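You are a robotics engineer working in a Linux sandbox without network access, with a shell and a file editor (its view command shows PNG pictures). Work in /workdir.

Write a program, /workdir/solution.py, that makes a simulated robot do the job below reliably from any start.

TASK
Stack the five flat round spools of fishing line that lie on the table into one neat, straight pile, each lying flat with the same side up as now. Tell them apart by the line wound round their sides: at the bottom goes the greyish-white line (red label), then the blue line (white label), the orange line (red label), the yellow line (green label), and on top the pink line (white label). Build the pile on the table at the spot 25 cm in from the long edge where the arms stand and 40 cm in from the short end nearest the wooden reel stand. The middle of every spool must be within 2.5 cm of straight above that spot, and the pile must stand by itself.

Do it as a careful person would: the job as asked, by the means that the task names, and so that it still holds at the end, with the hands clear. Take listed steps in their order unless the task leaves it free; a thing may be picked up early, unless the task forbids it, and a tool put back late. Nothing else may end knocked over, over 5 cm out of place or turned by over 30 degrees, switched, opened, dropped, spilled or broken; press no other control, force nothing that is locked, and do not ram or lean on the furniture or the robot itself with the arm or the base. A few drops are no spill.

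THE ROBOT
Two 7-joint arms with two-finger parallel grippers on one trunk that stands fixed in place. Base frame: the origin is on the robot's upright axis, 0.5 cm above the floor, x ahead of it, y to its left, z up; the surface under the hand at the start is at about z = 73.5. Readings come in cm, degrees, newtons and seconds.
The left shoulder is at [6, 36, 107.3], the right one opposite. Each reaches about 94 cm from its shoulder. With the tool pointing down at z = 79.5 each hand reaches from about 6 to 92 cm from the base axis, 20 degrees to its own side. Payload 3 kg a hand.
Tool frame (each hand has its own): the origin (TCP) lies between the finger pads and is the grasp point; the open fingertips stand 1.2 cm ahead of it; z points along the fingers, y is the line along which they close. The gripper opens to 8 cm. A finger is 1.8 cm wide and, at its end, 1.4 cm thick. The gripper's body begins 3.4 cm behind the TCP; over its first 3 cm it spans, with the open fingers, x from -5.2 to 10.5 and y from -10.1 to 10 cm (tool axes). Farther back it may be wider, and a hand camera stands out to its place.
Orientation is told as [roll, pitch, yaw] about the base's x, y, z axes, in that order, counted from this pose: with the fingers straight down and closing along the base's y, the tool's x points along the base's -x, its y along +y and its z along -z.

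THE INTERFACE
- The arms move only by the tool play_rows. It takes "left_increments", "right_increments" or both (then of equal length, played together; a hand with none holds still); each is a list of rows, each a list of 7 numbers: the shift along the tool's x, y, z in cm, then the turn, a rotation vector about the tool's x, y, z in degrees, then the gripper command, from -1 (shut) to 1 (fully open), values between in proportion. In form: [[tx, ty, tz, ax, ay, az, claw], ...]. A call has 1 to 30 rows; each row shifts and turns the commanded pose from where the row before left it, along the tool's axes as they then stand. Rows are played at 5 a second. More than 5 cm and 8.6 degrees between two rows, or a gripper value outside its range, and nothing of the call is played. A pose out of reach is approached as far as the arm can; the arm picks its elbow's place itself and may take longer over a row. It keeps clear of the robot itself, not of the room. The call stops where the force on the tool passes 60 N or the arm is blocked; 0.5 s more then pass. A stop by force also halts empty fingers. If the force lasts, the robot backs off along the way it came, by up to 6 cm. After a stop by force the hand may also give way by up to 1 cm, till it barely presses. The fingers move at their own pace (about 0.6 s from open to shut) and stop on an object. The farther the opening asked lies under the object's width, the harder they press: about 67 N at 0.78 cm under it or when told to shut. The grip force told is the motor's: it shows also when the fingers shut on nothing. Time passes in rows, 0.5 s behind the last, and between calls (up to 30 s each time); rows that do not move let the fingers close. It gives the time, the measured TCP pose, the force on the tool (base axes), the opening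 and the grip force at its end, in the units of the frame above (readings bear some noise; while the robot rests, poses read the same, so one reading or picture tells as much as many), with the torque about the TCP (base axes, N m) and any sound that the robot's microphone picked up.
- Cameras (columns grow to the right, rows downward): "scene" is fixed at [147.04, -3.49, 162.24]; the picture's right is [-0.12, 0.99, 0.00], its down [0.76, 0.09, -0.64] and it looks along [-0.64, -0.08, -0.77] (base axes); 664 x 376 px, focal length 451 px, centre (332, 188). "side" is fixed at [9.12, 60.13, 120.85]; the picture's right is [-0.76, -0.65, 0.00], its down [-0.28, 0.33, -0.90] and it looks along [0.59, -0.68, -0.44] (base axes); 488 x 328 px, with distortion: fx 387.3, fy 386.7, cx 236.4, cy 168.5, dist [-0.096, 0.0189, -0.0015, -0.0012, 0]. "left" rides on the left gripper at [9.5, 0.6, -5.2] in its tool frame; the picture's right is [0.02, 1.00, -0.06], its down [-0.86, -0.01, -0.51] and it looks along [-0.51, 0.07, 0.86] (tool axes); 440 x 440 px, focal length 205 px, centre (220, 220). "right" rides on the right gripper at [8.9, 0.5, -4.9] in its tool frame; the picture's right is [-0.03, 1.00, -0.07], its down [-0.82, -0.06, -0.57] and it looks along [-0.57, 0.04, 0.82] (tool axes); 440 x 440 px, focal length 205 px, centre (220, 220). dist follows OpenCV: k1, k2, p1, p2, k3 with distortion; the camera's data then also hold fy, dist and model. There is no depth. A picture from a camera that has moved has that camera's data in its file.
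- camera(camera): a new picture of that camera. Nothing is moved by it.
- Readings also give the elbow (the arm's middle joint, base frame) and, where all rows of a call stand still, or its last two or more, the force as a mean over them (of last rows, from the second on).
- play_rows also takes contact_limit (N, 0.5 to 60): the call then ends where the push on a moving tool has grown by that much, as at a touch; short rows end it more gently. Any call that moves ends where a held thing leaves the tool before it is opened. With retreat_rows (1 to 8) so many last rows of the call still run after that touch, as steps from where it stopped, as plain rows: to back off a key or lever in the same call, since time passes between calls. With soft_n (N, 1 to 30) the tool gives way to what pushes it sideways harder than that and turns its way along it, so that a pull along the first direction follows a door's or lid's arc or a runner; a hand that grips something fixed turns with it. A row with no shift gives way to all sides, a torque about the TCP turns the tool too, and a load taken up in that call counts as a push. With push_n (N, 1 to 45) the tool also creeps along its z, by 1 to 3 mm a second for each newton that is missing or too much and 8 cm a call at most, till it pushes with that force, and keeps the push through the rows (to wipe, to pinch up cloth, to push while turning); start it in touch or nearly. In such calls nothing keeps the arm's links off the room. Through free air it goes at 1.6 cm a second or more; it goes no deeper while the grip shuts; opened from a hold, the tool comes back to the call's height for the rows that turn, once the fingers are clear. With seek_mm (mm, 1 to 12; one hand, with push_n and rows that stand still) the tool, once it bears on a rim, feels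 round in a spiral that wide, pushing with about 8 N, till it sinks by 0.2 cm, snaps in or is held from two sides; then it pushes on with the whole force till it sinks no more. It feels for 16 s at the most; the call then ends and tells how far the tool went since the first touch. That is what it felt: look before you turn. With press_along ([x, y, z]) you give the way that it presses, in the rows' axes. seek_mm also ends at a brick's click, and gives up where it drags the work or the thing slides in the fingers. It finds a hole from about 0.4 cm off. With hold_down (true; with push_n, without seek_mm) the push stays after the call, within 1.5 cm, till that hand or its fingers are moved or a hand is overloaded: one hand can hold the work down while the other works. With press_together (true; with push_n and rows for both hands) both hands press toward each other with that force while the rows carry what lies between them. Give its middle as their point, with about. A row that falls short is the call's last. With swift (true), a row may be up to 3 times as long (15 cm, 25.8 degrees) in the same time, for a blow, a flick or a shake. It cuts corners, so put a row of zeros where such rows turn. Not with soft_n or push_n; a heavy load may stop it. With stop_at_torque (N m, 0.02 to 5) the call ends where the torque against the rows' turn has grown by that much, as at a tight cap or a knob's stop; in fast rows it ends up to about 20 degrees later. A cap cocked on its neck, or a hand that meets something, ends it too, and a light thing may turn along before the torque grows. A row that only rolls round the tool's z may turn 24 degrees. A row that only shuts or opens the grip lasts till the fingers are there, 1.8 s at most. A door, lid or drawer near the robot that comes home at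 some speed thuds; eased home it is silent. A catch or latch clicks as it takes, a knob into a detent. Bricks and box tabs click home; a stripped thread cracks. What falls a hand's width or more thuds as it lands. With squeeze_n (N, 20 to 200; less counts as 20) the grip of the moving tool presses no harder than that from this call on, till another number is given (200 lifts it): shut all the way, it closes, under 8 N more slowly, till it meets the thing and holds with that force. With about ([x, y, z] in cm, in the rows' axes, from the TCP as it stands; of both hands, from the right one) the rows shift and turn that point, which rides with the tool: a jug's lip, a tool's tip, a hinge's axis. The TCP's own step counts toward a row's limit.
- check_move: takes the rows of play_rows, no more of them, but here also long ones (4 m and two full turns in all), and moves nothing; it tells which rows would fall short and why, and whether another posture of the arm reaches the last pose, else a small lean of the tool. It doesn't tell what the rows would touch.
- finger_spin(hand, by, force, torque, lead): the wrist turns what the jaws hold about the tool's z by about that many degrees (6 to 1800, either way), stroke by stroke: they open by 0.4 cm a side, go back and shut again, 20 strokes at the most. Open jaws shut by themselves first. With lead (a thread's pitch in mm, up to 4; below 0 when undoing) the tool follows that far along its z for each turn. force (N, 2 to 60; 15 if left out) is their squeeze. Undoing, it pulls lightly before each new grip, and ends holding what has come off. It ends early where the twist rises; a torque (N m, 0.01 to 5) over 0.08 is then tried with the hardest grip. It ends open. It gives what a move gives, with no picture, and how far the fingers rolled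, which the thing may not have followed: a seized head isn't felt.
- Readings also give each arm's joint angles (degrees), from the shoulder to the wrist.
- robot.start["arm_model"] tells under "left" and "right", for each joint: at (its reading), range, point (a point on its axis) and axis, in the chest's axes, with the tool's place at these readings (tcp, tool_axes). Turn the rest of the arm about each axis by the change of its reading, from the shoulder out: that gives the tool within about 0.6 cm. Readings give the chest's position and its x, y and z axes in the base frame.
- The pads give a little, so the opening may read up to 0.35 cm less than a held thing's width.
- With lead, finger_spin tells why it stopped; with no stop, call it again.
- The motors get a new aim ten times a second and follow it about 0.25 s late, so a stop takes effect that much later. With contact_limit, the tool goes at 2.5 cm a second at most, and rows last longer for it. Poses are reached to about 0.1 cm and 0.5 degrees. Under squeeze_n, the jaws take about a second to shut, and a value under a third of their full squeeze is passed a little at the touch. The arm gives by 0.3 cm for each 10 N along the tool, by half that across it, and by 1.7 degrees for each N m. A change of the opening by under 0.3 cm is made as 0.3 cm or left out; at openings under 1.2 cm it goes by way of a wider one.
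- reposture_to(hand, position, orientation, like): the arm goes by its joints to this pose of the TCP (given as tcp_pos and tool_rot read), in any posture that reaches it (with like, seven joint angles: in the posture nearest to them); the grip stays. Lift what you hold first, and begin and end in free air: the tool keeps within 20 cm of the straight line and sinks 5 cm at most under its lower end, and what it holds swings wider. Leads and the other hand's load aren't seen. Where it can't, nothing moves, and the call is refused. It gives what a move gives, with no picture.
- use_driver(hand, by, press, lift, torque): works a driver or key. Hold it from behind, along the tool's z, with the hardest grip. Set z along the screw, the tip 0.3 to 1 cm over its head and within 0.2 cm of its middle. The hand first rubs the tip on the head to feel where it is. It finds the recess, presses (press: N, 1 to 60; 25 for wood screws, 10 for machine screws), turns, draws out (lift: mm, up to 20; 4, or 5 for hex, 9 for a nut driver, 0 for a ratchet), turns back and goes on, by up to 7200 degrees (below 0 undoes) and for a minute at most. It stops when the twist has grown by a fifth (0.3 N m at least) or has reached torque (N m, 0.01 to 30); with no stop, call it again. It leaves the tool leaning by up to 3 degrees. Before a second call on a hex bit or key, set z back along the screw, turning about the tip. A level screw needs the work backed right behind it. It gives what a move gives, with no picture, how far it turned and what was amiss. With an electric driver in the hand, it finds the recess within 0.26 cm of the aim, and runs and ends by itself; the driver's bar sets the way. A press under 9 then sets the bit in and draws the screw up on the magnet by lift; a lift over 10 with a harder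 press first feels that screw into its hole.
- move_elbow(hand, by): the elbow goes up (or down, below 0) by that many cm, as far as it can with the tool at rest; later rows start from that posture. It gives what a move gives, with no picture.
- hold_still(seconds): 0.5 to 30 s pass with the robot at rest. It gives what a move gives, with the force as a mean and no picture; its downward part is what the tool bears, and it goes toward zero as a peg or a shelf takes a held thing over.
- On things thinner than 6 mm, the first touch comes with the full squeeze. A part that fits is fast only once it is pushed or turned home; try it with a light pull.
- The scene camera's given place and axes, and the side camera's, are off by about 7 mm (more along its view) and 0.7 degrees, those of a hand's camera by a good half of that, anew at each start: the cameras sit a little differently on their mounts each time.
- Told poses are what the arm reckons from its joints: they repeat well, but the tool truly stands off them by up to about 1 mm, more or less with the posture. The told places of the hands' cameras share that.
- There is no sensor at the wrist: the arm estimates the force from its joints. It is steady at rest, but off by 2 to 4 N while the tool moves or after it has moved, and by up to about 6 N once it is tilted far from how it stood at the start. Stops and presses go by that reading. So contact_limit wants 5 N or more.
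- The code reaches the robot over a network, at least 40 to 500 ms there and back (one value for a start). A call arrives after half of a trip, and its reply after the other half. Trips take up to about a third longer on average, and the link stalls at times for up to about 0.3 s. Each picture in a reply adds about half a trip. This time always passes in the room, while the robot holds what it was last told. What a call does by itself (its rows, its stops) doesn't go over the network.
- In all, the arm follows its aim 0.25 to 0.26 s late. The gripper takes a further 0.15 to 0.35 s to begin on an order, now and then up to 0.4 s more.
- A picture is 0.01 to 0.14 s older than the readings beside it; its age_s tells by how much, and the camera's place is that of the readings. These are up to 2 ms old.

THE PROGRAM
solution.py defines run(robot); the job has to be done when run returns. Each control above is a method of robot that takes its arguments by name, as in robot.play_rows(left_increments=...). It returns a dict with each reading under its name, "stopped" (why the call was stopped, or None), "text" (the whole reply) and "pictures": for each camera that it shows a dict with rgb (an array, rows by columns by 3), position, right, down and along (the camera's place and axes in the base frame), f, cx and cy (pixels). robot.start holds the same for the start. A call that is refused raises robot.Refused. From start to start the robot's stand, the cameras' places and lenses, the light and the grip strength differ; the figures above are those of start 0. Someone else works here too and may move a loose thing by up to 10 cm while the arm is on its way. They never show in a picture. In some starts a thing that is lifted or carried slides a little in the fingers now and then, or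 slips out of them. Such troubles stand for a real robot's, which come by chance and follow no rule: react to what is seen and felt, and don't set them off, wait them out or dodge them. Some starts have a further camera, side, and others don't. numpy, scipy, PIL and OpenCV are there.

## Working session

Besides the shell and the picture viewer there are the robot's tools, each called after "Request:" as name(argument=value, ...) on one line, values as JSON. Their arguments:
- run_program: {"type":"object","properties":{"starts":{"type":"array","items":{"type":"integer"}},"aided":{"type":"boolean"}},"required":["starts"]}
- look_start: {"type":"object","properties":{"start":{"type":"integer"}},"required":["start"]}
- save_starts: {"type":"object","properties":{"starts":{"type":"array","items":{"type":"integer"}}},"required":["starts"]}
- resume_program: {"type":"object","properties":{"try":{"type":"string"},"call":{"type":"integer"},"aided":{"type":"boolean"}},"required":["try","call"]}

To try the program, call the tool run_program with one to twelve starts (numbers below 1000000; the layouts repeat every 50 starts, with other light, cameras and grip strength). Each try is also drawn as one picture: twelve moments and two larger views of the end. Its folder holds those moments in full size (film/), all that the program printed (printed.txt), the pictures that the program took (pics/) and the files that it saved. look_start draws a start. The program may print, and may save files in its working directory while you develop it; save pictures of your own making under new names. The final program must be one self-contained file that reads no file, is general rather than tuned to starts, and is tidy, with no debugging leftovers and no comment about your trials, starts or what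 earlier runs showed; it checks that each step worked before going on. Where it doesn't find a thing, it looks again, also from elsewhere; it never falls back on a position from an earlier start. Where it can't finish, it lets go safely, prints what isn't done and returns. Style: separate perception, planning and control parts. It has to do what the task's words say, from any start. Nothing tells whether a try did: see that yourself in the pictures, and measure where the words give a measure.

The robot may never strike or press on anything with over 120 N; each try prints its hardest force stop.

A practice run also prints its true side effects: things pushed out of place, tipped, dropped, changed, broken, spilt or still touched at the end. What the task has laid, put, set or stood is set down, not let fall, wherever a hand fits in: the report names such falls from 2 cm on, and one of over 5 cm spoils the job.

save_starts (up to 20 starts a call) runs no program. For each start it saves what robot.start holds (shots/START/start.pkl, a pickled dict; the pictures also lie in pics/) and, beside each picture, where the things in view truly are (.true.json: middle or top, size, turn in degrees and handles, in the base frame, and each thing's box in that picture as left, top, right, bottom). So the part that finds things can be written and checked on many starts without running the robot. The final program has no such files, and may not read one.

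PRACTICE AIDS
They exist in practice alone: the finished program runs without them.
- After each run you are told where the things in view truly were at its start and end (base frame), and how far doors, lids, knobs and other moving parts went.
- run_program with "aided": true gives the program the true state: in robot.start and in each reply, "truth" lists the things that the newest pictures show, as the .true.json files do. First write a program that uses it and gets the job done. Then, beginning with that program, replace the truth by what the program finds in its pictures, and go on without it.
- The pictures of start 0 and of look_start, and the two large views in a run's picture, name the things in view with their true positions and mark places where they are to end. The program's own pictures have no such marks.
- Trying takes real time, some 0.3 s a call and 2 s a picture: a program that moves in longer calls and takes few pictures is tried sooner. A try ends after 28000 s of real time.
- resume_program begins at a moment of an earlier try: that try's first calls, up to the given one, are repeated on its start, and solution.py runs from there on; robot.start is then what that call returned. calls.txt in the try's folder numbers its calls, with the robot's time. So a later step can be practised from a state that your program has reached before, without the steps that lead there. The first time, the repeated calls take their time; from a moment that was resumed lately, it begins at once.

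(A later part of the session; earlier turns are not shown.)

View /workdir/pics/m0.png

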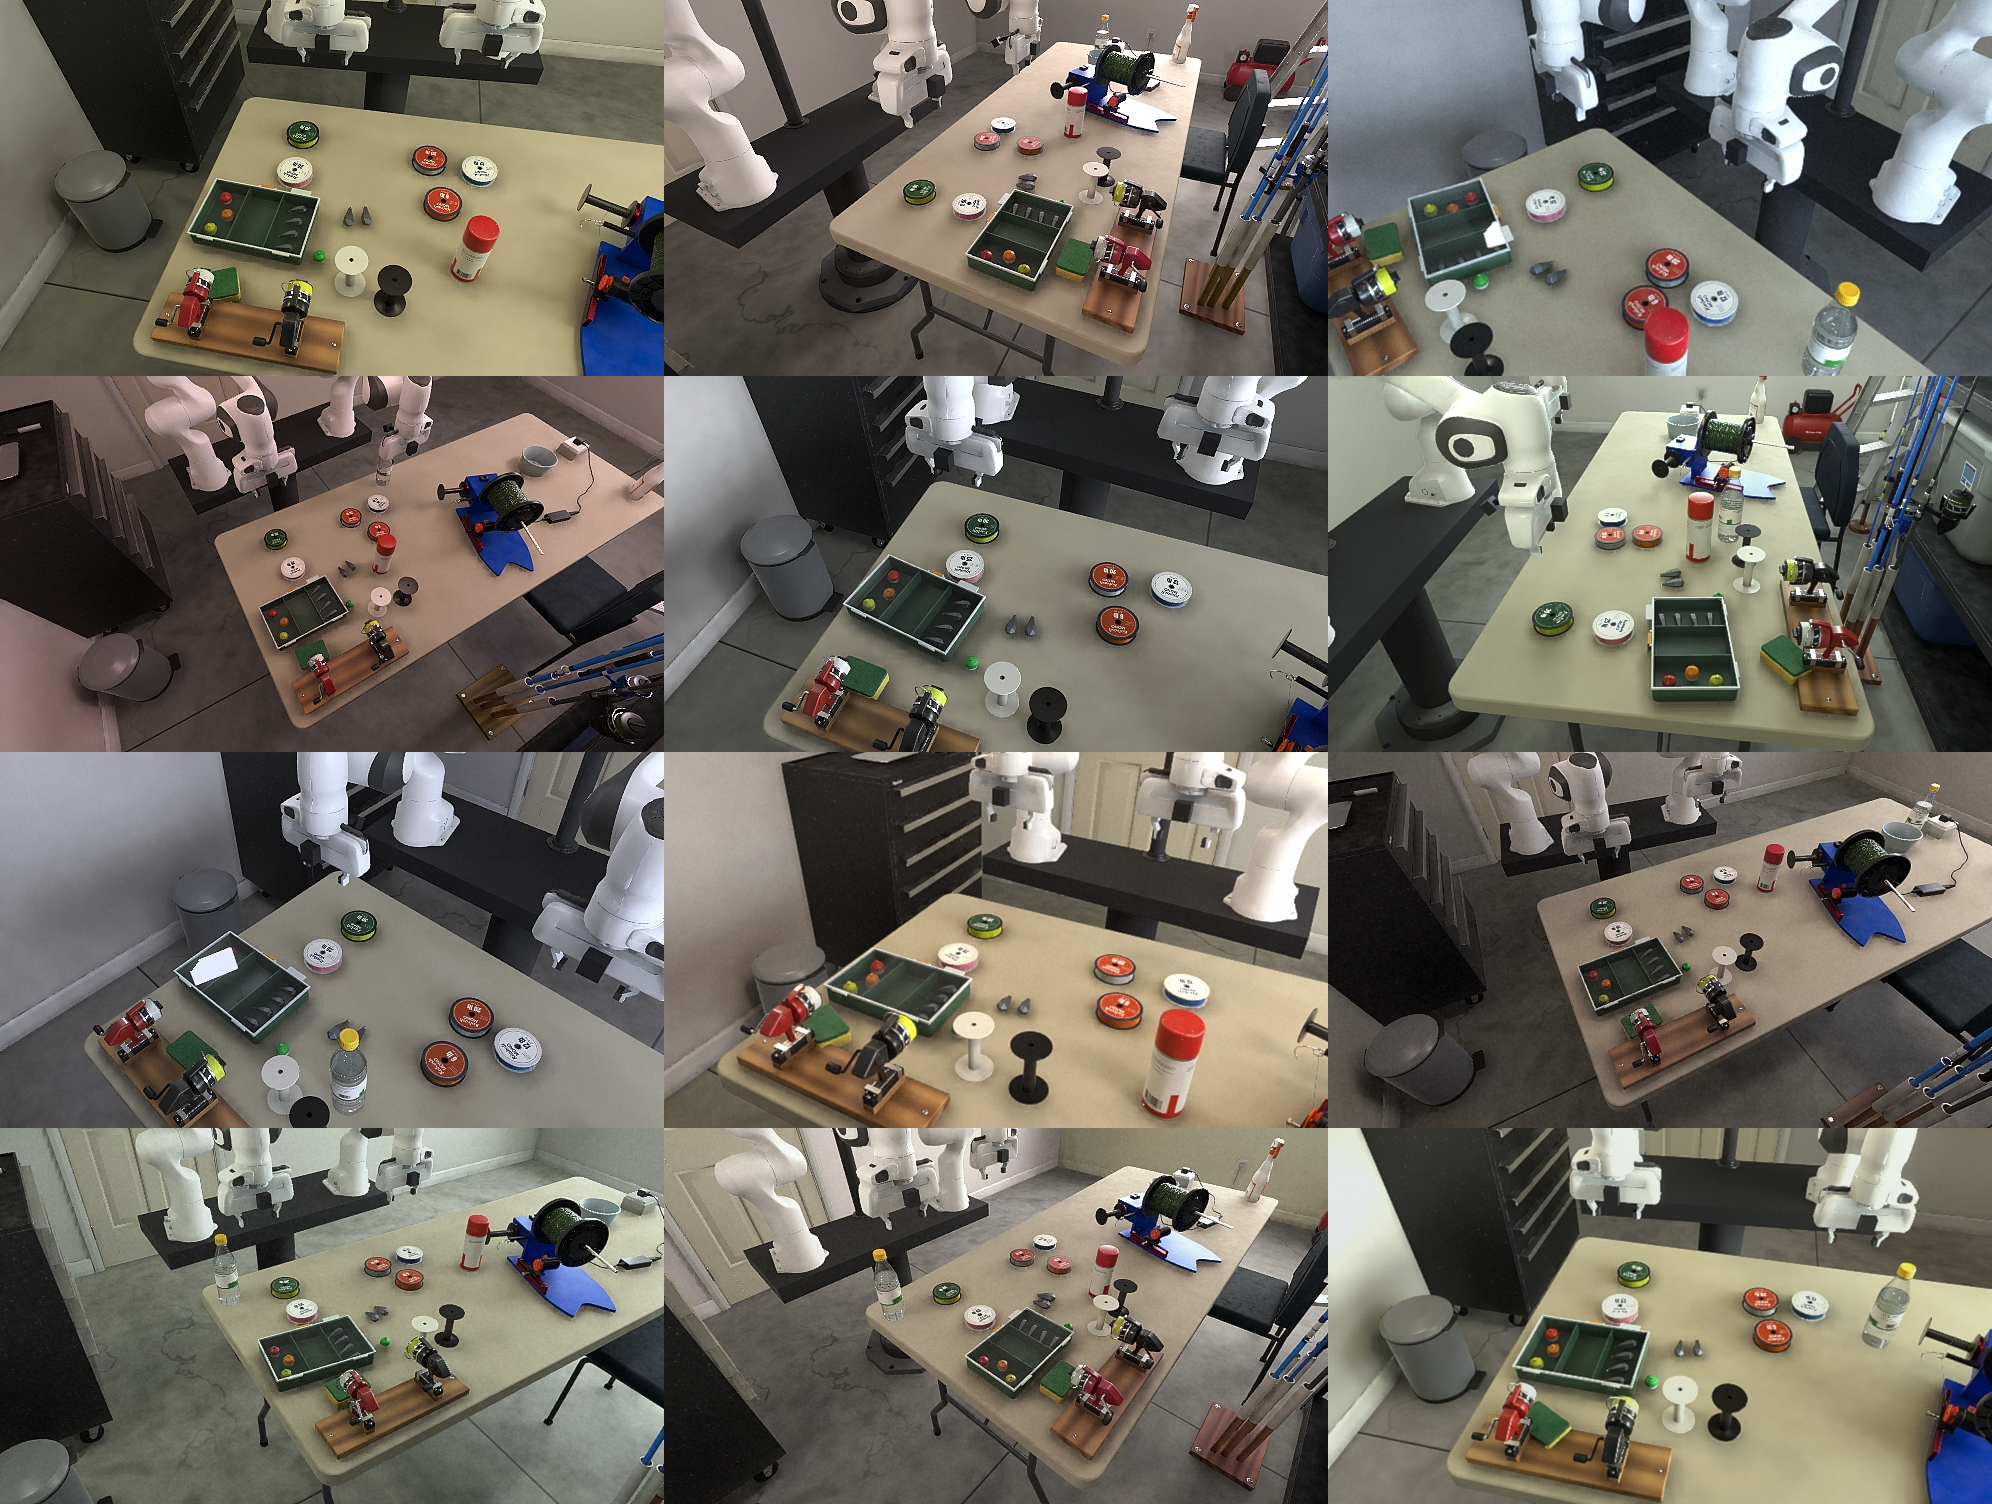

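```bash
cd /workdir; cat > lib0.py <<'E'
import numpy as np, cv2
from scipy.spatial.transform import Rotation as Rot
R0=np.diag([-1.,1.,-1.])
def rpy2R(r): return Rot.from_euler('xyz',r,degrees=True).as_matrix()@R0
class Arms:
    def __init__(s,robot):
        s.r=robot; s.last=robot.start; s.claw={'left':1.,'right':1.}
    def pose(s,h): return np.array(s.last[h+'_tcp_pos'],float), rpy2R(s.last[h+'_tool_rot'])
    def rows(s,h,p1,R1,step=4.5,turn=8.,claw=None,n=None,start=None):
        p0,Ra=s.pose(h) if start is None else start
        if R1 is None: R1=Ra
        if claw is not None: s.claw[h]=claw
        rv=Rot.from_matrix(Ra.T@R1).as_rotvec()
        d=np.array(p1,float)-p0
        if n is None: n=int(max(1,np.ceil(np.linalg.norm(d)/step),np.ceil(np.degrees(np.linalg.norm(rv))/turn)))
        out=[];R=Ra
        for i in range(n):
            out.append([*map(float,R.T@d/n),*map(float,np.degrees(rv/n)),float(s.claw[h])])
            R=R@Rot.from_rotvec(rv/n).as_matrix()
        return out
    def play(s,h,rows,**k):
        for i in range(0,len(rows),30):
            s.last=s.r.play_rows(**{h+'_increments':rows[i:i+30]},**k)
            if s.last['stopped']: print('STOP',s.last['stopped']); break
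        return s.last
    def go(s,h,p,R=None,step=4.5,claw=None,**k):
        return s.play(h,s.rows(h,p,R,step=step,claw=claw),**k)
    def grip(s,h,c,n=1,**k):
        s.claw[h]=c
        return s.play(h,[[0,0,0,0,0,0,c]]*n,**k)
    def show(s,h,tag=''):
        l=s.last
        print(tag,'t',l['t'],l[h+'_tcp_pos'],l[h+'_tool_rot'],'F',l[h+'_force'],'T',l[h+'_ft_torque'],'open',l[h+'_opening'],l[h+'_grip_force'],list(l.get('pictures',{})))
def spools(rep):
    t=rep['truth']
    if isinstance(t,dict): t=t.get('things',t)
    return [x for x in t if 'line spool' in x['name']]
E
cat lib0.py > solution.py; cat >> solution.py <<'E'
def run(robot):
    A=Arms(robot)
    print(robot.start['truth'])
    sp=spools(robot.start)
    g=[s for s in sp if 'braid' in s['name']][0]
    c=np.array(g['centre']); zt=g['foot_top_z'][0]
    h='right'
    A.go(h,[c[0]-2,c[1],zt+8],R0); A.show(h); print(A.last['text'])
    r=robot.camera(camera='right'); print(r['text'], list(r))
    A.go(h,[c[0]-3.4,c[1],zt+4.2],R0); A.show(h)
    robot.camera(camera='right')
    A.go(h,[c[0]-3.4,c[1],zt+1.5],R0,contact_limit=8); A.show(h)
    r=robot.camera(camera='right'); print(spools(r))
    A.grip(h,-1,n=2,squeeze_n=20); A.show(h,'shut'); print(A.last['text'])
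    r=robot.camera(camera='right'); print(spools(r))
    A.go(h,[c[0]-3.4,c[1],zt+3.0],R0,step=1); A.show(h,'lift')
    r=robot.camera(camera='right'); print(spools(r))
    robot.camera(camera='side')
    A.last=robot.hold_still(seconds=10); A.show(h,'held')
    r=robot.camera(camera='right'); print(spools(r))
    A.go(h,[c[0]-3.4,c[1],zt+1.5],R0,contact_limit=8); A.show(h)
    A.grip(h,1)
    A.go(h,[c[0]-3.4,c[1],zt+10],R0); A.show(h)
E
```

```text
(no output)
```

Request:
run_program(starts=[0], aided=true)

```text
start 0: the program ran to its end; ended at 30 s after 16 calls; force stops 0; side effects: none; picture: runs/004_start0/film.png
truly, at the start (base frame, cm): mono line spool middle [62.6, 11.9, 74.7], turned -97.0 degrees; right table end top [82.6, -7.9, 73.5], turned -93.0 degrees; mono line spool middle [64.8, 24.5, 74.7], turned -87.0 degrees; mono line spool middle [76.8, 14.9, 74.7], turned -99.0 degrees; braid line spool middle [57.2, -22.8, 74.7], turned -105.0 degrees; mono line spool middle [71.3, -22.5, 74.7], turned -109.0 degrees; tackle box latch middle [79.1, -27.5, 76.6], turned to -0.0 degrees (shut 0.0, open 80.0); small sinker middle [83.1, -20.0, 74.6], turned 0.0 degrees; lid middle [94.0, 19.4, 88.1], turned -51.0 degrees; big sinker middle [83.0, -7.3, 74.4], turned -95.0 degrees; big sinker middle [82.2, -3.3, 74.4], turned -89.0 degrees; small sinker middle [86.7, -20.3, 74.6], turned -7.0 degrees; tackle box lid middle [88.0, -28.4, 77.8], turned to -0.0 degrees (shut 0.0, open 115.0); fishing float middle [82.1, -37.7, 75.4], turned -96.0 degrees; penetrating oil can middle [94.0, 19.4, 81.2], turned -51.0 degrees; take-up spool middle [78.4, 49.6, 81.9], turned -23.0 degrees
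truly, at the end (base frame, cm): mono line spool middle [62.6, 11.9, 74.7], turned -97.0 degrees; right table end top [82.6, -7.9, 73.5], turned -93.0 degrees; mono line spool middle [64.8, 24.5, 74.7], turned -87.0 degrees; mono line spool middle [76.8, 14.9, 74.7], turned -99.0 degrees; braid line spool middle [55.6, -29.9, 74.7], turned -108.0 degrees; mono line spool middle [71.3, -22.5, 74.7], turned -109.0 degrees; tackle box latch middle [79.1, -27.5, 76.6], turned to -0.0 degrees (shut 0.0, open 80.0); small sinker middle [83.1, -20.0, 74.6], turned 0.0 degrees; fishing float middle [82.1, -37.7, 75.4], turned -96.0 degrees; small sinker middle [86.7, -20.3, 74.6], turned -7.0 degrees; big sinker middle [83.0, -7.3, 74.4], turned -95.0 degrees; tackle box lid middle [88.0, -28.4, 77.8], turned to -0.0 degrees (shut 0.0, open 115.0); tackle box middle [88.0, -28.5, 75.5], turned -96.0 degrees; big sinker middle [82.2, -3.3, 74.4], turned -89.0 degrees; fishing float middle [87.0, -35.9, 75.4], turned -96.0 degrees; small sinker middle [90.4, -20.8, 74.6], turned 0.0 degrees
truly, parts that move: tackle box latch turns from 0 (shut) to 80 (open) degrees: -0 at the start, -0 to -0 on the way, -0 at the end; tackle box lid turns from 0 (shut) to 115 (open) degrees: -0 at the start, -0 to -0 on the way, -0 at the end
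 24.5, 74.7], 'size': [9.0, 9.0, 2.4], 'yaw': -87.0, 'tilt': 0, 'foot_top_z': [73.5, 75.9]}, {'name': 'mono line spool', 'centre': [76.8, 14.9, 74.7], 'size': [9.0, 9.0, 2.4], 'yaw': -99.0, 'tilt': 0, 'foot_top_z': [73.5, 75.9]}, {'name': 'braid line spool', 'centre': [55.4, -28.6, 74.7], 'size': [9.0, 9.0, 2.4], 'yaw': -110.0, 'tilt': 0, 'foot_top_z': [73.5, 75.9]}, {'name': 'mono line spool', 'centre': [71.3, -22.5, 74.7], 'size': [9.0, 9.0, 2.4], 'yaw': -109.0, 'tilt': 0, 'foot_top_z': [73.5, 75.9]}]
lift t 13.4 [53.94, -22.77, 77.08] [-0.2, -0.5, -0.3] F [-1.9, -1.2, 14.7] T [-0.26, -0.01, -0.14] open 0.0 9.5 []
[{'name': 'mono line spool', 'centre': [62.6, 11.9, 74.7], 'size': [9.0, 9.0, 2.4], 'yaw': -97.0, 'tilt': 0, 'foot_top_z': [73.5, 75.9]}, {'name': 'mono line spool', 'centre': [64.8, 24.5, 74.7], 'size': [9.0, 9.0, 2.4], 'yaw': -87.0, 'tilt': 0, 'foot_top_z': [73.5, 75.9]}, {'name': 'mono line spool', 'centre': [76.8, 14.9, 74.7], 'size': [9.0, 9.0, 2.4], 'yaw': -99.0, 'tilt': 0, 'foot_top_z': [73.5, 75.9]}, {'name': 'braid line spool', 'centre': [55.5, -28.5, 74.7], 'size': [9.0, 9.0, 2.4], 'yaw': -110.0, 'tilt': 0, 'foot_top_z': [73.5, 75.9]}, {'name': 'mono line spool', 'centre': [71.3, -22.5, 74.7], 'size': [9.0, 9.0, 2.4], 'yaw': -109.0, 'tilt': 0, 'foot_top_z': [73.5, 75.9]}]
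held t 25.3 [53.95, -22.77, 77.08] [-0.2, -0.5, -0.3] F [-1.5, -1.6, 14.0] T [-0.27, 0.01, -0.13] open 0.0 10.0 []
[{'name': 'mono line spool', 'centre': [62.6, 11.9, 74.7], 'size': [9.0, 9.0, 2.4], 'yaw': -97.0, 'tilt': 0, 'foot_top_z': [73.5, 75.9]}, {'name': 'mono line spool', 'centre': [64.8, 24.5, 74.7], 'size': [9.0, 9.0, 2.4], 'yaw': -87.0, 'tilt': 0, 'foot_top_z': [73.5, 75.9]}, {'name': 'mono line spool', 'centre': [76.8, 14.9, 74.7], 'size': [9.0, 9.0, 2.4], 'yaw': -99.0, 'tilt': 0, 'foot_top_z': [73.5, 75.9]}, {'name': 'braid line spool', 'centre': [55.5, -28.5, 74.7], 'size': [9.0, 9.0, 2.4], 'yaw': -110.0, 'tilt': 0, 'foot_top_z': [73.5, 75.9]}, {'name': 'mono line spool', 'centre': [71.3, -22.5, 74.7], 'size': [9.0, 9.0, 2.4], 'yaw': -109.0, 'tilt': 0, 'foot_top_z': [73.5, 75.9]}]
STOP stopped in row 1 (right hand): the force on the tool changed by as much as was asked; the commanded pose now lies on the row's line, as far along as the tool got
 t 27.1 [53.92, -22.75, 77.09] [-0.2, -0.1, 0.1] F [1.1, 1.0, 2.3] T [-0.35, 0.04, -0.03] open 0.0 9.0 []
 t 30.3 [53.8, -22.82, 83.37] [0.1, -0.1, 0.1] F [-0.4, 0.9, 0.5] T [-0.25, 0.11, -0.02] open 7.97 0.1 []
```

```bash
cd /workdir; ls runs/004_start0 runs/004_start0/pics; cat runs/004_start0/calls.txt; grep -v "^\[{" runs/004_start0/printed.txt | cut -c1-300; grep -o "braid line spool', 'centre': [^]]*" runs/004_start0/printed.txt
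```

```text
runs/004_start0:
calls.txt
film
film.png
pics
printed.txt
solution.py

runs/004_start0/pics:
000_left.json
000_left.png
000_right.json
000_right.png
000_scene.json
000_scene.png
000_side.json
000_side.png
002_right.json
002_right.png
004_right.json
004_right.png
007_right.json
007_right.png
010_right.json
010_right.png
012_right.json
012_right.png
013_side.json
013_side.png
016_right.json
016_right.png
1 1.5 s play_rows
2 1.9 s camera
3 3.2 s play_rows
4 3.5 s camera
5 5.3 s play_rows
6 5.6 s camera
7 11.9 s play_rows
8 12.2 s camera
9 13.4 s play_rows
10 13.8 s camera
11 14.3 s camera
12 25.3 s hold_still
13 25.6 s camera
14 27.1 s play_rows
15 29.0 s play_rows
16 30.3 s play_rows
 t 1.5 [55.17, -22.72, 81.56] [0.0, 0.1, 0.2] F [0.6, 2.1, 0.9] T [-0.39, 0.27, -0.06] open 8.0 0.0 []
t: 1.5
left_tcp_pos: [58.75, 18.61, 103.62]
left_tool_rot: [0.0, 0.0, 0.0]
left_force: [-0.3, 0.9, -0.3]
left_ft_torque: [0.07, 0.12, -0.07]
left_opening: 8.0
left_grip_force: 0.0
left_joint angles: [12.1, 3.4, 6.2, 119.8, -0.4, 56.9, 18.6]
left_elbow: [15.58, 33.0, 138.4]
right_tcp_pos: [55.17, -22.72, 81.56]
right_tool_rot: [0.0, 0.1, 0.2]
right_force: [0.6, 2.1, 0.9]
right_ft_torque: [-0.39, 0.27, -0.06]
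right_opening: 8.0
right_grip_force: 0.0
right_joint angles: [13.0, 20.8, 1.9, 135.0, -1.6, 24.3, 16.0]
right_elbow: [24.39, -31.5, 133.9]
right joints allow a turn about the tool's z of: [150.0, -270.0]
chest position: [-0.03, 0.0, 107.28]
chest axes: [[1.0, 0.0, 0.0002], [0.0, 1.0, -0.0001], [-0.0002, 0.0001, 1.0]]
taken ['stopped', 'text', 'taken', 'truth', 'pictures']
 t 3.2 [53.82, -22.87, 77.72] [0.0, -0.1, -0.4] F [-0.5, 0.6, 1.7] T [-0.11, 0.05, 0.0] open 8.0 0.0 []
STOP stopped in row 1 (right hand): the force on the tool changed by as much as was asked; the commanded pose now lies on the row's line, as far along as the tool got
 t 5.3 [53.88, -22.87, 77.09] [-0.4, -0.1, -0.2] F [0.1, -0.7, 1.8] T [0.04, 0.1, -0.07] open 8.0 0.0 []
shut t 11.9 [53.83, -22.88, 77.12] [0.0, -0.1, -0.2] F [0.5, -0.4, 1.0] T [-0.04, 0.13, -0.06] open 0.0 10.0 []
t: 11.9
left_tcp_pos: [58.77, 18.61, 103.6]
left_tool_rot: [0.0, 0.0, 0.0]
left_force: [0.3, 0.4, -0.9]
left_mean force: [0.29, 0.43, -1.04]
left_ft_torque: [-0.08, 0.1, -0.17]
left_opening: 8.0
left_grip_force: 0.0
left_joint angles: [12.1, 3.4, 6.2, 119.7, -0.4, 56.9, 18.6]
left_elbow: [15.58, 33.0, 138.4]
right_tcp_pos: [53.83, -22.88, 77.12]
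right_tool_rot: [0.0, -0.1, -0.2]
right_force: [0.5, -0.4, 1.0]
right_mean force: [0.59, -0.4, 1.21]
right_ft_torque: [-0.04, 0.13, -0.06]
right_opening: 0.0
right_grip_force: 10.0
right_joint angles: [13.6, 26.3, 1.4, 136.3, -2.0, 17.3, 17.0]
right_elbow: [26.8, -30.8, 132.0]
right joints allow a turn about the tool's z of: [150.0, -270.0]
chest position: [-0.01, -0.01, 107.28]
chest axes: [[1.0, 0.0, 0.0], [0.0, 1.0, 0.0], [0.0, 0.0, 1.0]]
lift t 13.4 [53.94, -22.77, 77.08] [-0.2, -0.5, -0.3] F [-1.9, -1.2, 14.7] T [-0.26, -0.01, -0.14] open 0.0 9.5 []
held t 25.3 [53.95, -22.77, 77.08] [-0.2, -0.5, -0.3] F [-1.5, -1.6, 14.0] T [-0.27, 0.01, -0.13] open 0.0 10.0 []
STOP stopped in row 1 (right hand): the force on the tool changed by as much as was asked; the commanded pose now lies on the row's line, as far along as the tool got
 t 27.1 [53.92, -22.75, 77.09] [-0.2, -0.1, 0.1] F [1.1, 1.0, 2.3] T [-0.35, 0.04, -0.03] open 0.0 9.0 []
 t 30.3 [53.8, -22.82, 83.37] [0.1, -0.1, 0.1] F [-0.4, 0.9, 0.5] T [-0.25, 0.11, -0.02] open 7.97 0.1 []
braid line spool', 'centre': [57.2, -22.8, 74.7
braid line spool', 'centre': [55.5, -30.0, 74.7
braid line spool', 'centre': [55.4, -28.6, 74.7
braid line spool', 'centre': [55.5, -28.5, 74.7
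braid line spool', 'centre': [55.5, -28.5, 74.7
```

View /workdir/runs/004_start0/film.png

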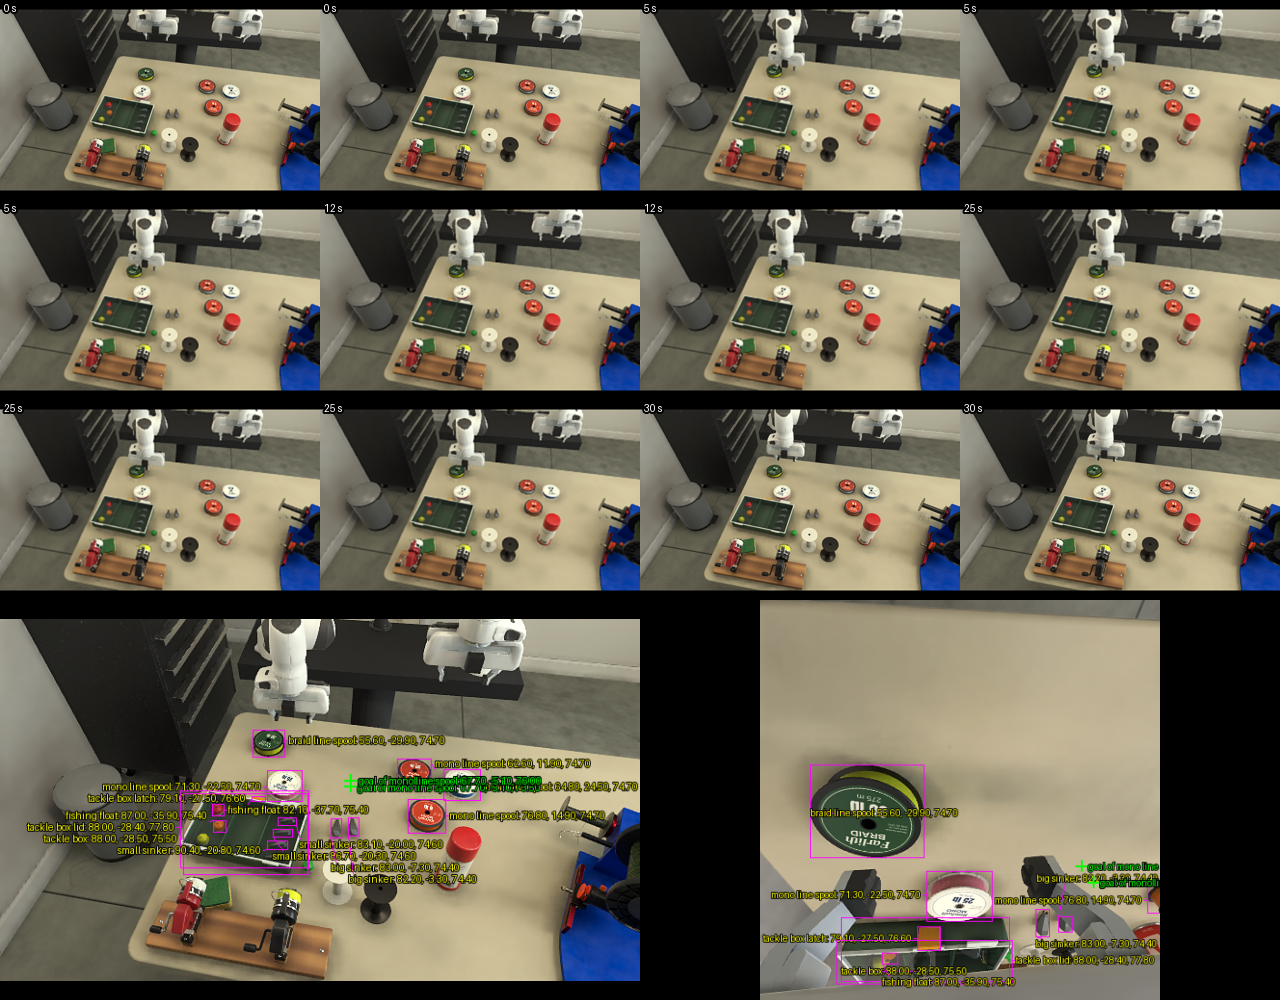

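```bash
cd /workdir; cat > mont.py <<'E'
import sys
from PIL import Image
out=sys.argv[1]; cols=int(sys.argv[2]); sc=float(sys.argv[3]); fs=sys.argv[4:]
ims=[Image.open(f).convert('RGB') for f in fs]
ims=[i.resize((int(i.width*sc),int(i.height*sc)),Image.LANCZOS) for i in ims]
w=max(i.width for i in ims);h=max(i.height for i in ims)
W=Image.new('RGB',(w*cols,h*((len(ims)+cols-1)//cols)))
for k,i in enumerate(ims): W.paste(i,((k%cols)*w,(k//cols)*h))
W.save(out)
E
python3 mont.py pics/a.png 2 1.8 runs/004_start0/pics/002_right.png runs/004_start0/pics/010_right.png
cat lib0.py > solution.py; cat >> solution.py <<'E'
def run(robot):
    A=Arms(robot)
    h='right'
    def see():
        r=robot.camera(camera='right')
        g=[s for s in spools(r) if 'braid' in s['name']][0]; print('   ',g['centre'],g['tilt'],g['foot_top_z'])
        return np.array(g['centre'])
    sp=spools(robot.start)
    g=[s for s in sp if 'braid' in s['name']][0]
    c=np.array(g['centre']); zt=g['foot_top_z'][0]
    A.go(h,[c[0]+4,c[1],zt+6],R0); A.show(h)
    c=see()
    A.go(h,[c[0]+6,c[1],zt+5],R0); A.show(h)
    c=see()
    off=3.25
    A.go(h,[c[0]-off,c[1],zt+4.2],R0); A.show(h)
    c=see()
    A.go(h,[c[0]-off,c[1],zt+1.5],R0,contact_limit=8); A.show(h)
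    see()
    A.grip(h,0.7,n=2,squeeze_n=20); A.show(h,'shut'); print(A.last['text'])
    see()
    A.go(h,[c[0]-off,c[1],zt+3.0],R0,step=1); A.show(h,'lift')
    see()
    robot.camera(camera='side')
    A.last=robot.hold_still(seconds=10); A.show(h,'held')
    see()
    A.go(h,[c[0]-off,c[1],zt+1.5],R0,contact_limit=8); A.show(h)
    A.grip(h,1)
    A.go(h,[c[0]-off,c[1],zt+10],R0); A.show(h)
E
```

```text
(no output)
```

View /workdir/pics/a.png

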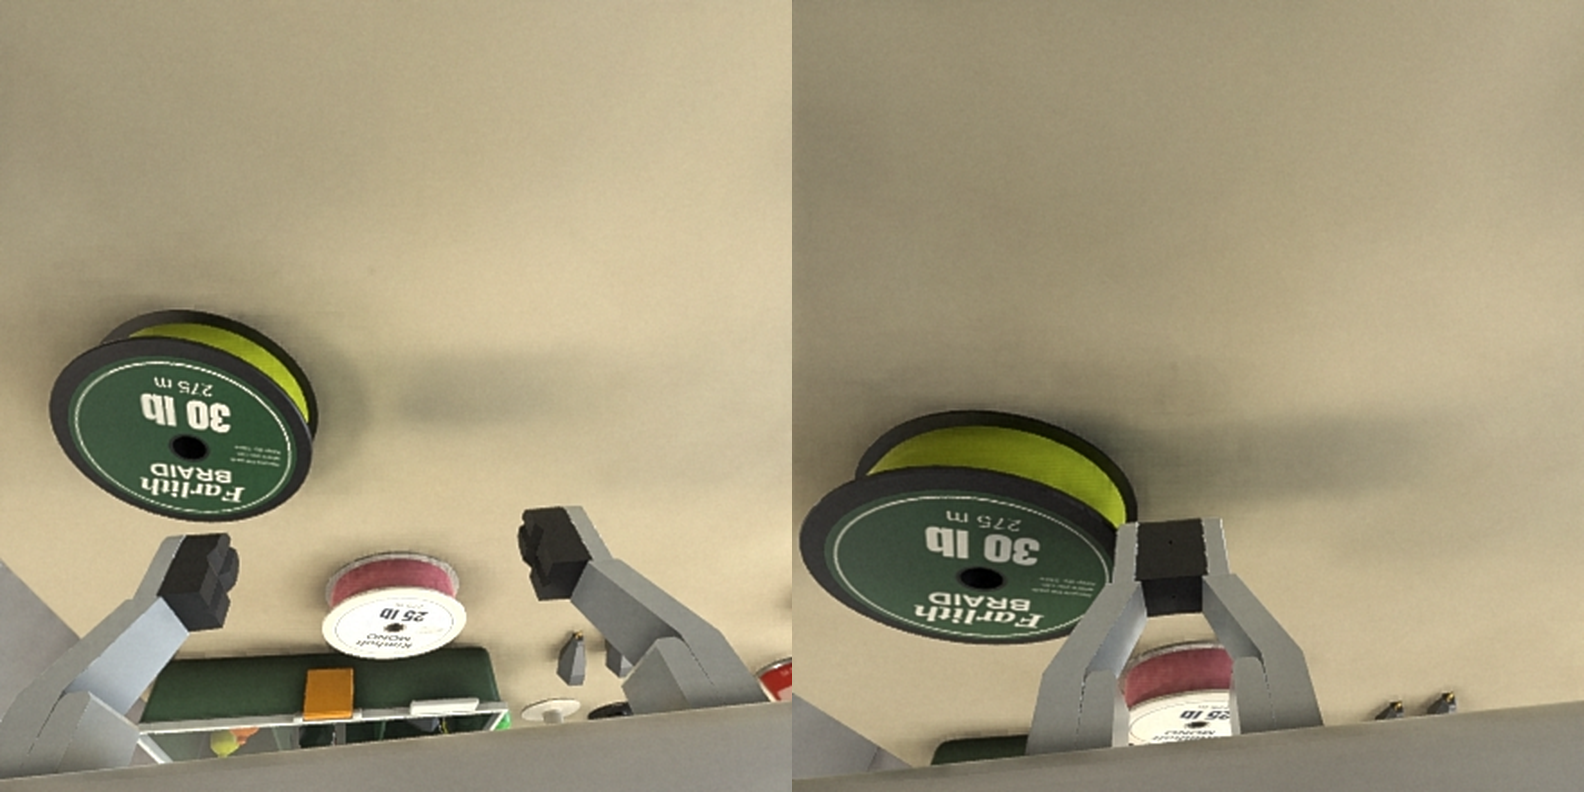

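Request:
run_program(starts=[0], aided=true)

```text
start 0: the program ran to its end; ended at 29 s after 18 calls; force stops 0; side effects: none; picture: runs/005_start0/film.png
truly, at the start (base frame, cm): mono line spool middle [62.6, 11.9, 74.7], turned -97.0 degrees; right table end top [82.6, -7.9, 73.5], turned -93.0 degrees; mono line spool middle [64.8, 24.5, 74.7], turned -87.0 degrees; mono line spool middle [76.8, 14.9, 74.7], turned -99.0 degrees; braid line spool middle [57.2, -22.8, 74.7], turned -105.0 degrees; mono line spool middle [71.3, -22.5, 74.7], turned -109.0 degrees; tackle box latch middle [79.1, -27.5, 76.6], turned to -0.0 degrees (shut 0.0, open 80.0); small sinker middle [83.1, -20.0, 74.6], turned 0.0 degrees; lid middle [94.0, 19.4, 88.1], turned -51.0 degrees; big sinker middle [83.0, -7.3, 74.4], turned -95.0 degrees; big sinker middle [82.2, -3.3, 74.4], turned -89.0 degrees; small sinker middle [86.7, -20.3, 74.6], turned -7.0 degrees; tackle box lid middle [88.0, -28.4, 77.8], turned to -0.0 degrees (shut 0.0, open 115.0); fishing float middle [82.1, -37.7, 75.4], turned -96.0 degrees; penetrating oil can middle [94.0, 19.4, 81.2], turned -51.0 degrees; take-up spool middle [78.4, 49.6, 81.9], turned -23.0 degrees
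truly, at the end (base frame, cm): mono line spool middle [62.6, 11.9, 74.7], turned -97.0 degrees; right table end top [82.6, -7.9, 73.5], turned -93.0 degrees; mono line spool middle [64.8, 24.5, 74.7], turned -87.0 degrees; mono line spool middle [76.8, 14.9, 74.7], turned -99.0 degrees; braid line spool middle [57.2, -22.8, 74.7], turned -105.0 degrees; mono line spool middle [71.3, -22.5, 74.7], turned -109.0 degrees; tackle box latch middle [79.1, -27.5, 76.6], turned to -0.0 degrees (shut 0.0, open 80.0); small sinker middle [83.1, -20.0, 74.6], turned 0.0 degrees; fishing float middle [82.1, -37.7, 75.4], turned -96.0 degrees; small sinker middle [86.7, -20.3, 74.6], turned -7.0 degrees; big sinker middle [83.0, -7.3, 74.4], turned -95.0 degrees; tackle box lid middle [88.0, -28.4, 77.8], turned to -0.0 degrees (shut 0.0, open 115.0); tackle box middle [88.0, -28.5, 75.5], turned -96.0 degrees; big sinker middle [82.2, -3.3, 74.4], turned -89.0 degrees; fishing float middle [87.0, -35.9, 75.4], turned -96.0 degrees; small sinker middle [90.4, -20.8, 74.6], turned 0.0 degrees
truly, parts that move: tackle box latch turns from 0 (shut) to 80 (open) degrees: -0 at the start, -0 to -0 on the way, -0 at the end; tackle box lid turns from 0 (shut) to 115 (open) degrees: -0 at the start, -0 to -0 on the way, -0 at the end
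 t 1.9 [61.19, -22.85, 79.43] [0.0, 0.1, 0.1] F [-0.9, 1.3, 0.7] T [-0.41, -0.04, 0.15] open 8.0 0.0 []
    [57.2, -22.8, 74.7] 0 [73.5, 75.9]
 t 3.4 [63.25, -22.7, 78.6] [0.0, 0.1, 0.1] F [0.4, 2.2, 1.8] T [-0.35, 0.05, 0.04] open 8.0 0.1 []
    [57.2, -22.8, 74.7] 0 [73.5, 75.9]
 t 5.4 [53.91, -22.83, 77.64] [0.0, -0.3, -0.4] F [-0.4, -0.2, 0.4] T [-0.05, 0.0, -0.01] open 8.0 0.0 []
    [57.2, -22.8, 74.7] 0 [73.5, 75.9]
 t 7.8 [53.96, -22.81, 74.99] [0.0, -0.1, 0.1] F [0.3, 0.0, 2.0] T [-0.13, 0.11, 0.14] open 8.0 0.0 []
    [57.2, -22.8, 74.7] 0 [73.5, 75.9]
shut t 10.2 [53.97, -22.81, 75.01] [0.0, -0.1, 0.1] F [0.3, 0.0, 2.1] T [-0.09, 0.13, 0.14] open 7.36 16.5 []
t: 10.2
left_tcp_pos: [58.77, 18.61, 103.6]
left_tool_rot: [0.0, 0.0, 0.0]
left_force: [0.4, 1.2, -1.7]
left_mean force: [0.42, 1.22, -1.75]
left_ft_torque: [-0.24, 0.22, -0.18]
left_opening: 8.0
left_grip_force: 0.1
left_joint angles: [12.1, 3.4, 6.2, 119.7, -0.4, 56.9, 18.6]
left_elbow: [15.58, 33.0, 138.4]
right_tcp_pos: [53.97, -22.81, 75.01]
right_tool_rot: [0.0, -0.1, 0.1]
right_force: [0.3, 0.0, 2.1]
right_mean force: [0.35, -0.03, 2.01]
right_ft_torque: [-0.09, 0.13, 0.14]
right_opening: 7.36
right_grip_force: 16.5
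right_joint angles: [13.9, 29.9, 1.1, 135.0, -2.2, 15.1, 16.9]
right_elbow: [28.21, -30.4, 130.59]
right joints allow a turn about the tool's z of: [150.0, -270.0]
chest position: [-0.01, -0.01, 107.28]
chest axes: [[1.0, 0.0, 0.0], [0.0, 1.0, 0.0], [0.0, 0.0, 1.0]]
    [57.2, -22.8, 74.7] 0 [73.5, 75.9]
lift t 12.0 [53.93, -22.75, 76.47] [0.0, -0.1, 0.1] F [0.0, 1.6, 0.4] T [-0.28, 0.1, 0.18] open 7.36 16.1 []
    [57.2, -22.7, 76.2] 0 [75.0, 77.4]
held t 23.8 [53.95, -22.74, 76.47] [0.0, -0.1, 0.1] F [-0.2, 1.5, 0.6] T [-0.27, 0.09, 0.19] open 7.36 15.8 []
    [57.2, -22.8, 76.2] 0 [75.0, 77.4]
 t 25.9 [53.89, -22.87, 75.07] [0.0, -0.1, 0.1] F [-0.2, -0.1, 0.2] T [-0.28, 0.05, 0.13] open 7.36 16.0 []
 t 28.8 [53.93, -22.83, 83.41] [0.0, -0.1, 0.1] F [0.6, 0.0, 1.6] T [-0.26, 0.18, 0.11] open 8.0 0.0 []
```

```bash
cd /workdir; ls runs/005_start0/pics/*.png; f=(runs/005_start0/pics/0*_right.png); python3 mont.py pics/a.png 3 1.3 ${f[@]:1:6}
```

```text
runs/005_start0/pics/000_left.png
runs/005_start0/pics/000_right.png
runs/005_start0/pics/000_scene.png
runs/005_start0/pics/000_side.png
runs/005_start0/pics/002_right.png
runs/005_start0/pics/004_right.png
runs/005_start0/pics/007_right.png
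runs/005_start0/pics/009_right.png
runs/005_start0/pics/011_right.png
runs/005_start0/pics/014_right.png
runs/005_start0/pics/015_side.png
runs/005_start0/pics/018_right.png
```

View /workdir/pics/a.png

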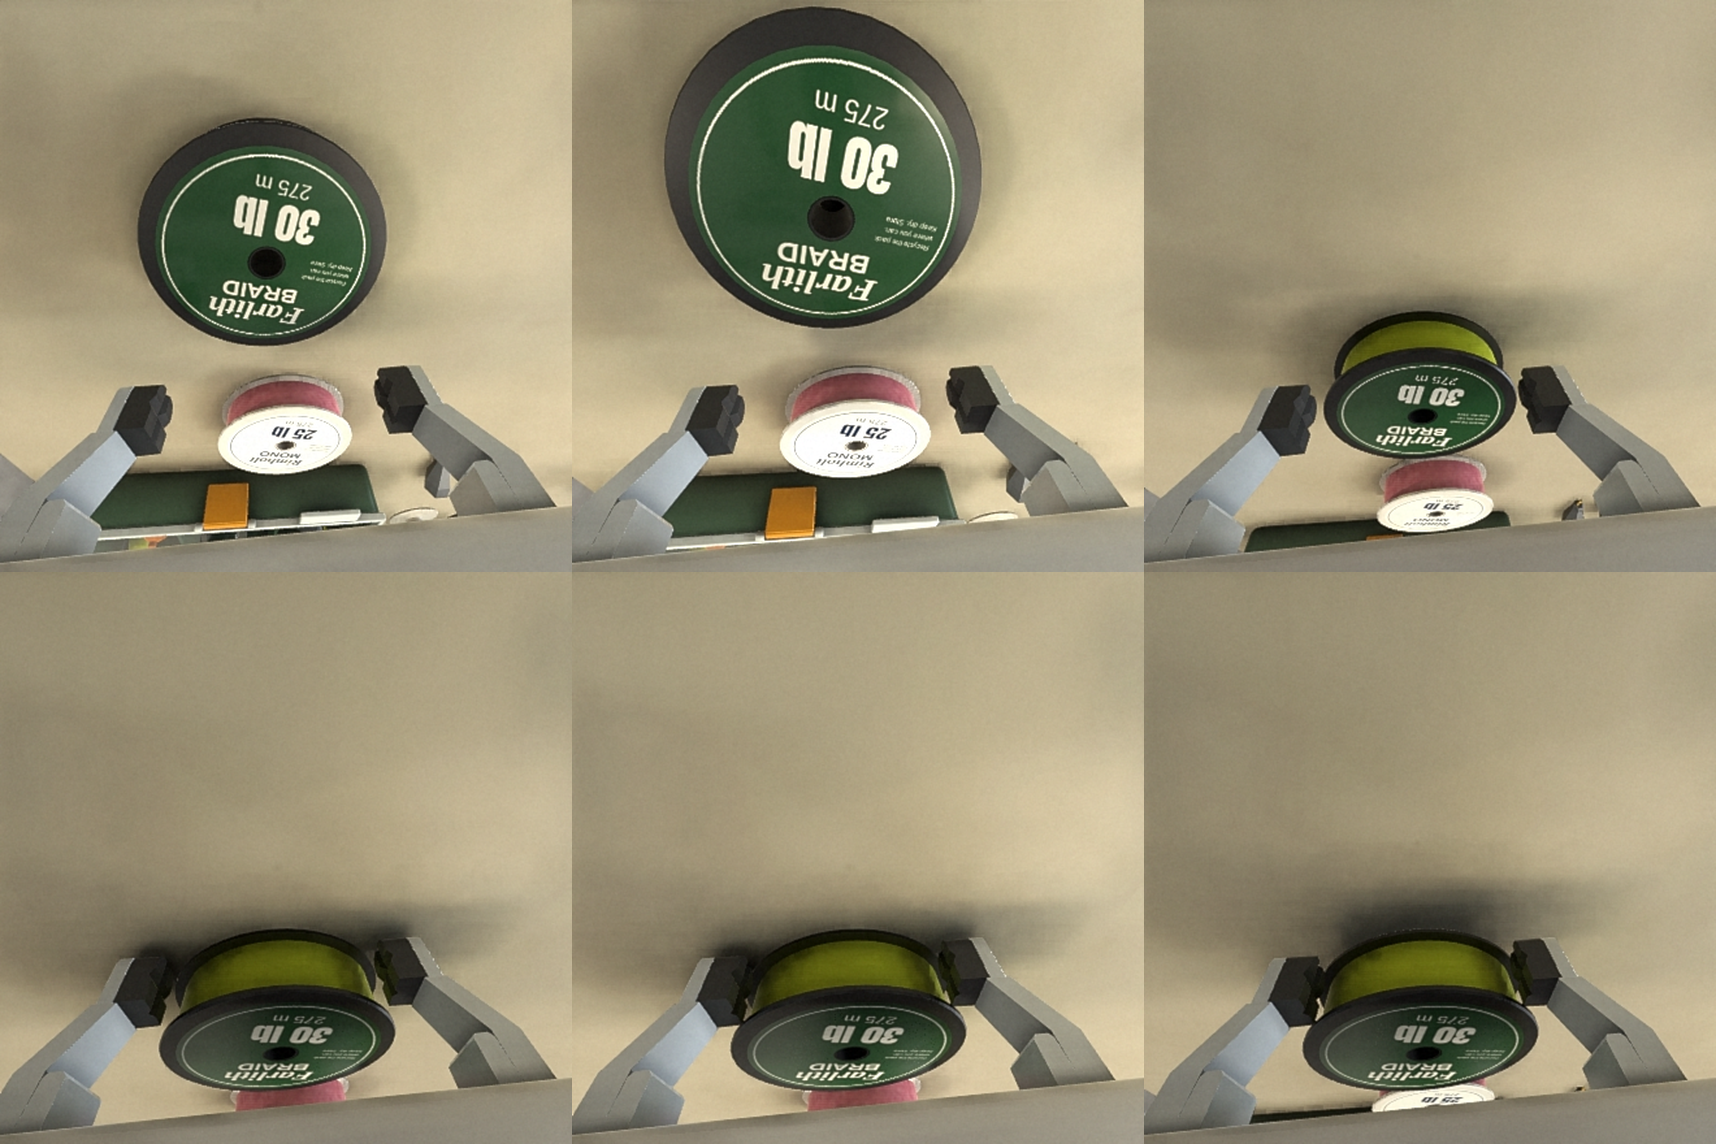

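```bash
cd /workdir; cat lib0.py > solution.py; cat >> solution.py <<'E'
def run(robot):
    A=Arms(robot)
    h='right'
    log=open('log.txt','w')
    def tr():
        g=[s for s in spools(A.last) if 'braid' in s['name']][0]
        return np.array(g['centre']),g['tilt']
    c,_=tr(); zt=c[2]-1.2
    A.go(h,[c[0]-3,c[1],zt+15],R0)
    A.go(h,[c[0]-3,c[1],zt+5],R0)
    for off,sq in [(2.6,20),(2.6,60),(3.5,20),(3.8,20),(4.1,20)]:
        c,_=tr()
        A.go(h,[c[0]-4.5,c[1],zt+5],R0)
        c,_=tr()
        A.go(h,[c[0]-4.5,c[1],zt+5],R0)
        A.go(h,[c[0]-4.5,c[1],zt+1.6],R0,step=1.5)
        A.go(h,[c[0]-off,c[1],zt+1.6],R0,step=0.5)
        c1,_=tr(); p=A.pose(h)[0]
        A.grip(h,0.2,n=1,squeeze_n=sq)
        c2,_=tr(); o=A.last[h+'_opening'],A.last[h+'_grip_force']
        A.go(h,[c[0]-off,c[1],zt+3.0],R0,step=1)
        c3,t3=tr()
        A.last=robot.hold_still(seconds=6)
        c4,t4=tr()
        print(off,sq,'off',round(c1[0]-p[0],2),round(c2[0]-p[0],2),o,'lift',np.round(c3-c2,1),t3,'hold',np.round(c4-c3,1),t4,A.last[h+'_opening'],file=log)
        A.go(h,[c[0]-off,c[1],zt+1.6],R0,step=1)
        A.grip(h,1)
        A.go(h,[c[0]-off-1,c[1],zt+1.6],R0)
        A.go(h,[c[0]-off-1,c[1],zt+5],R0)
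    log.close()
E
```

```text
(no output)
```

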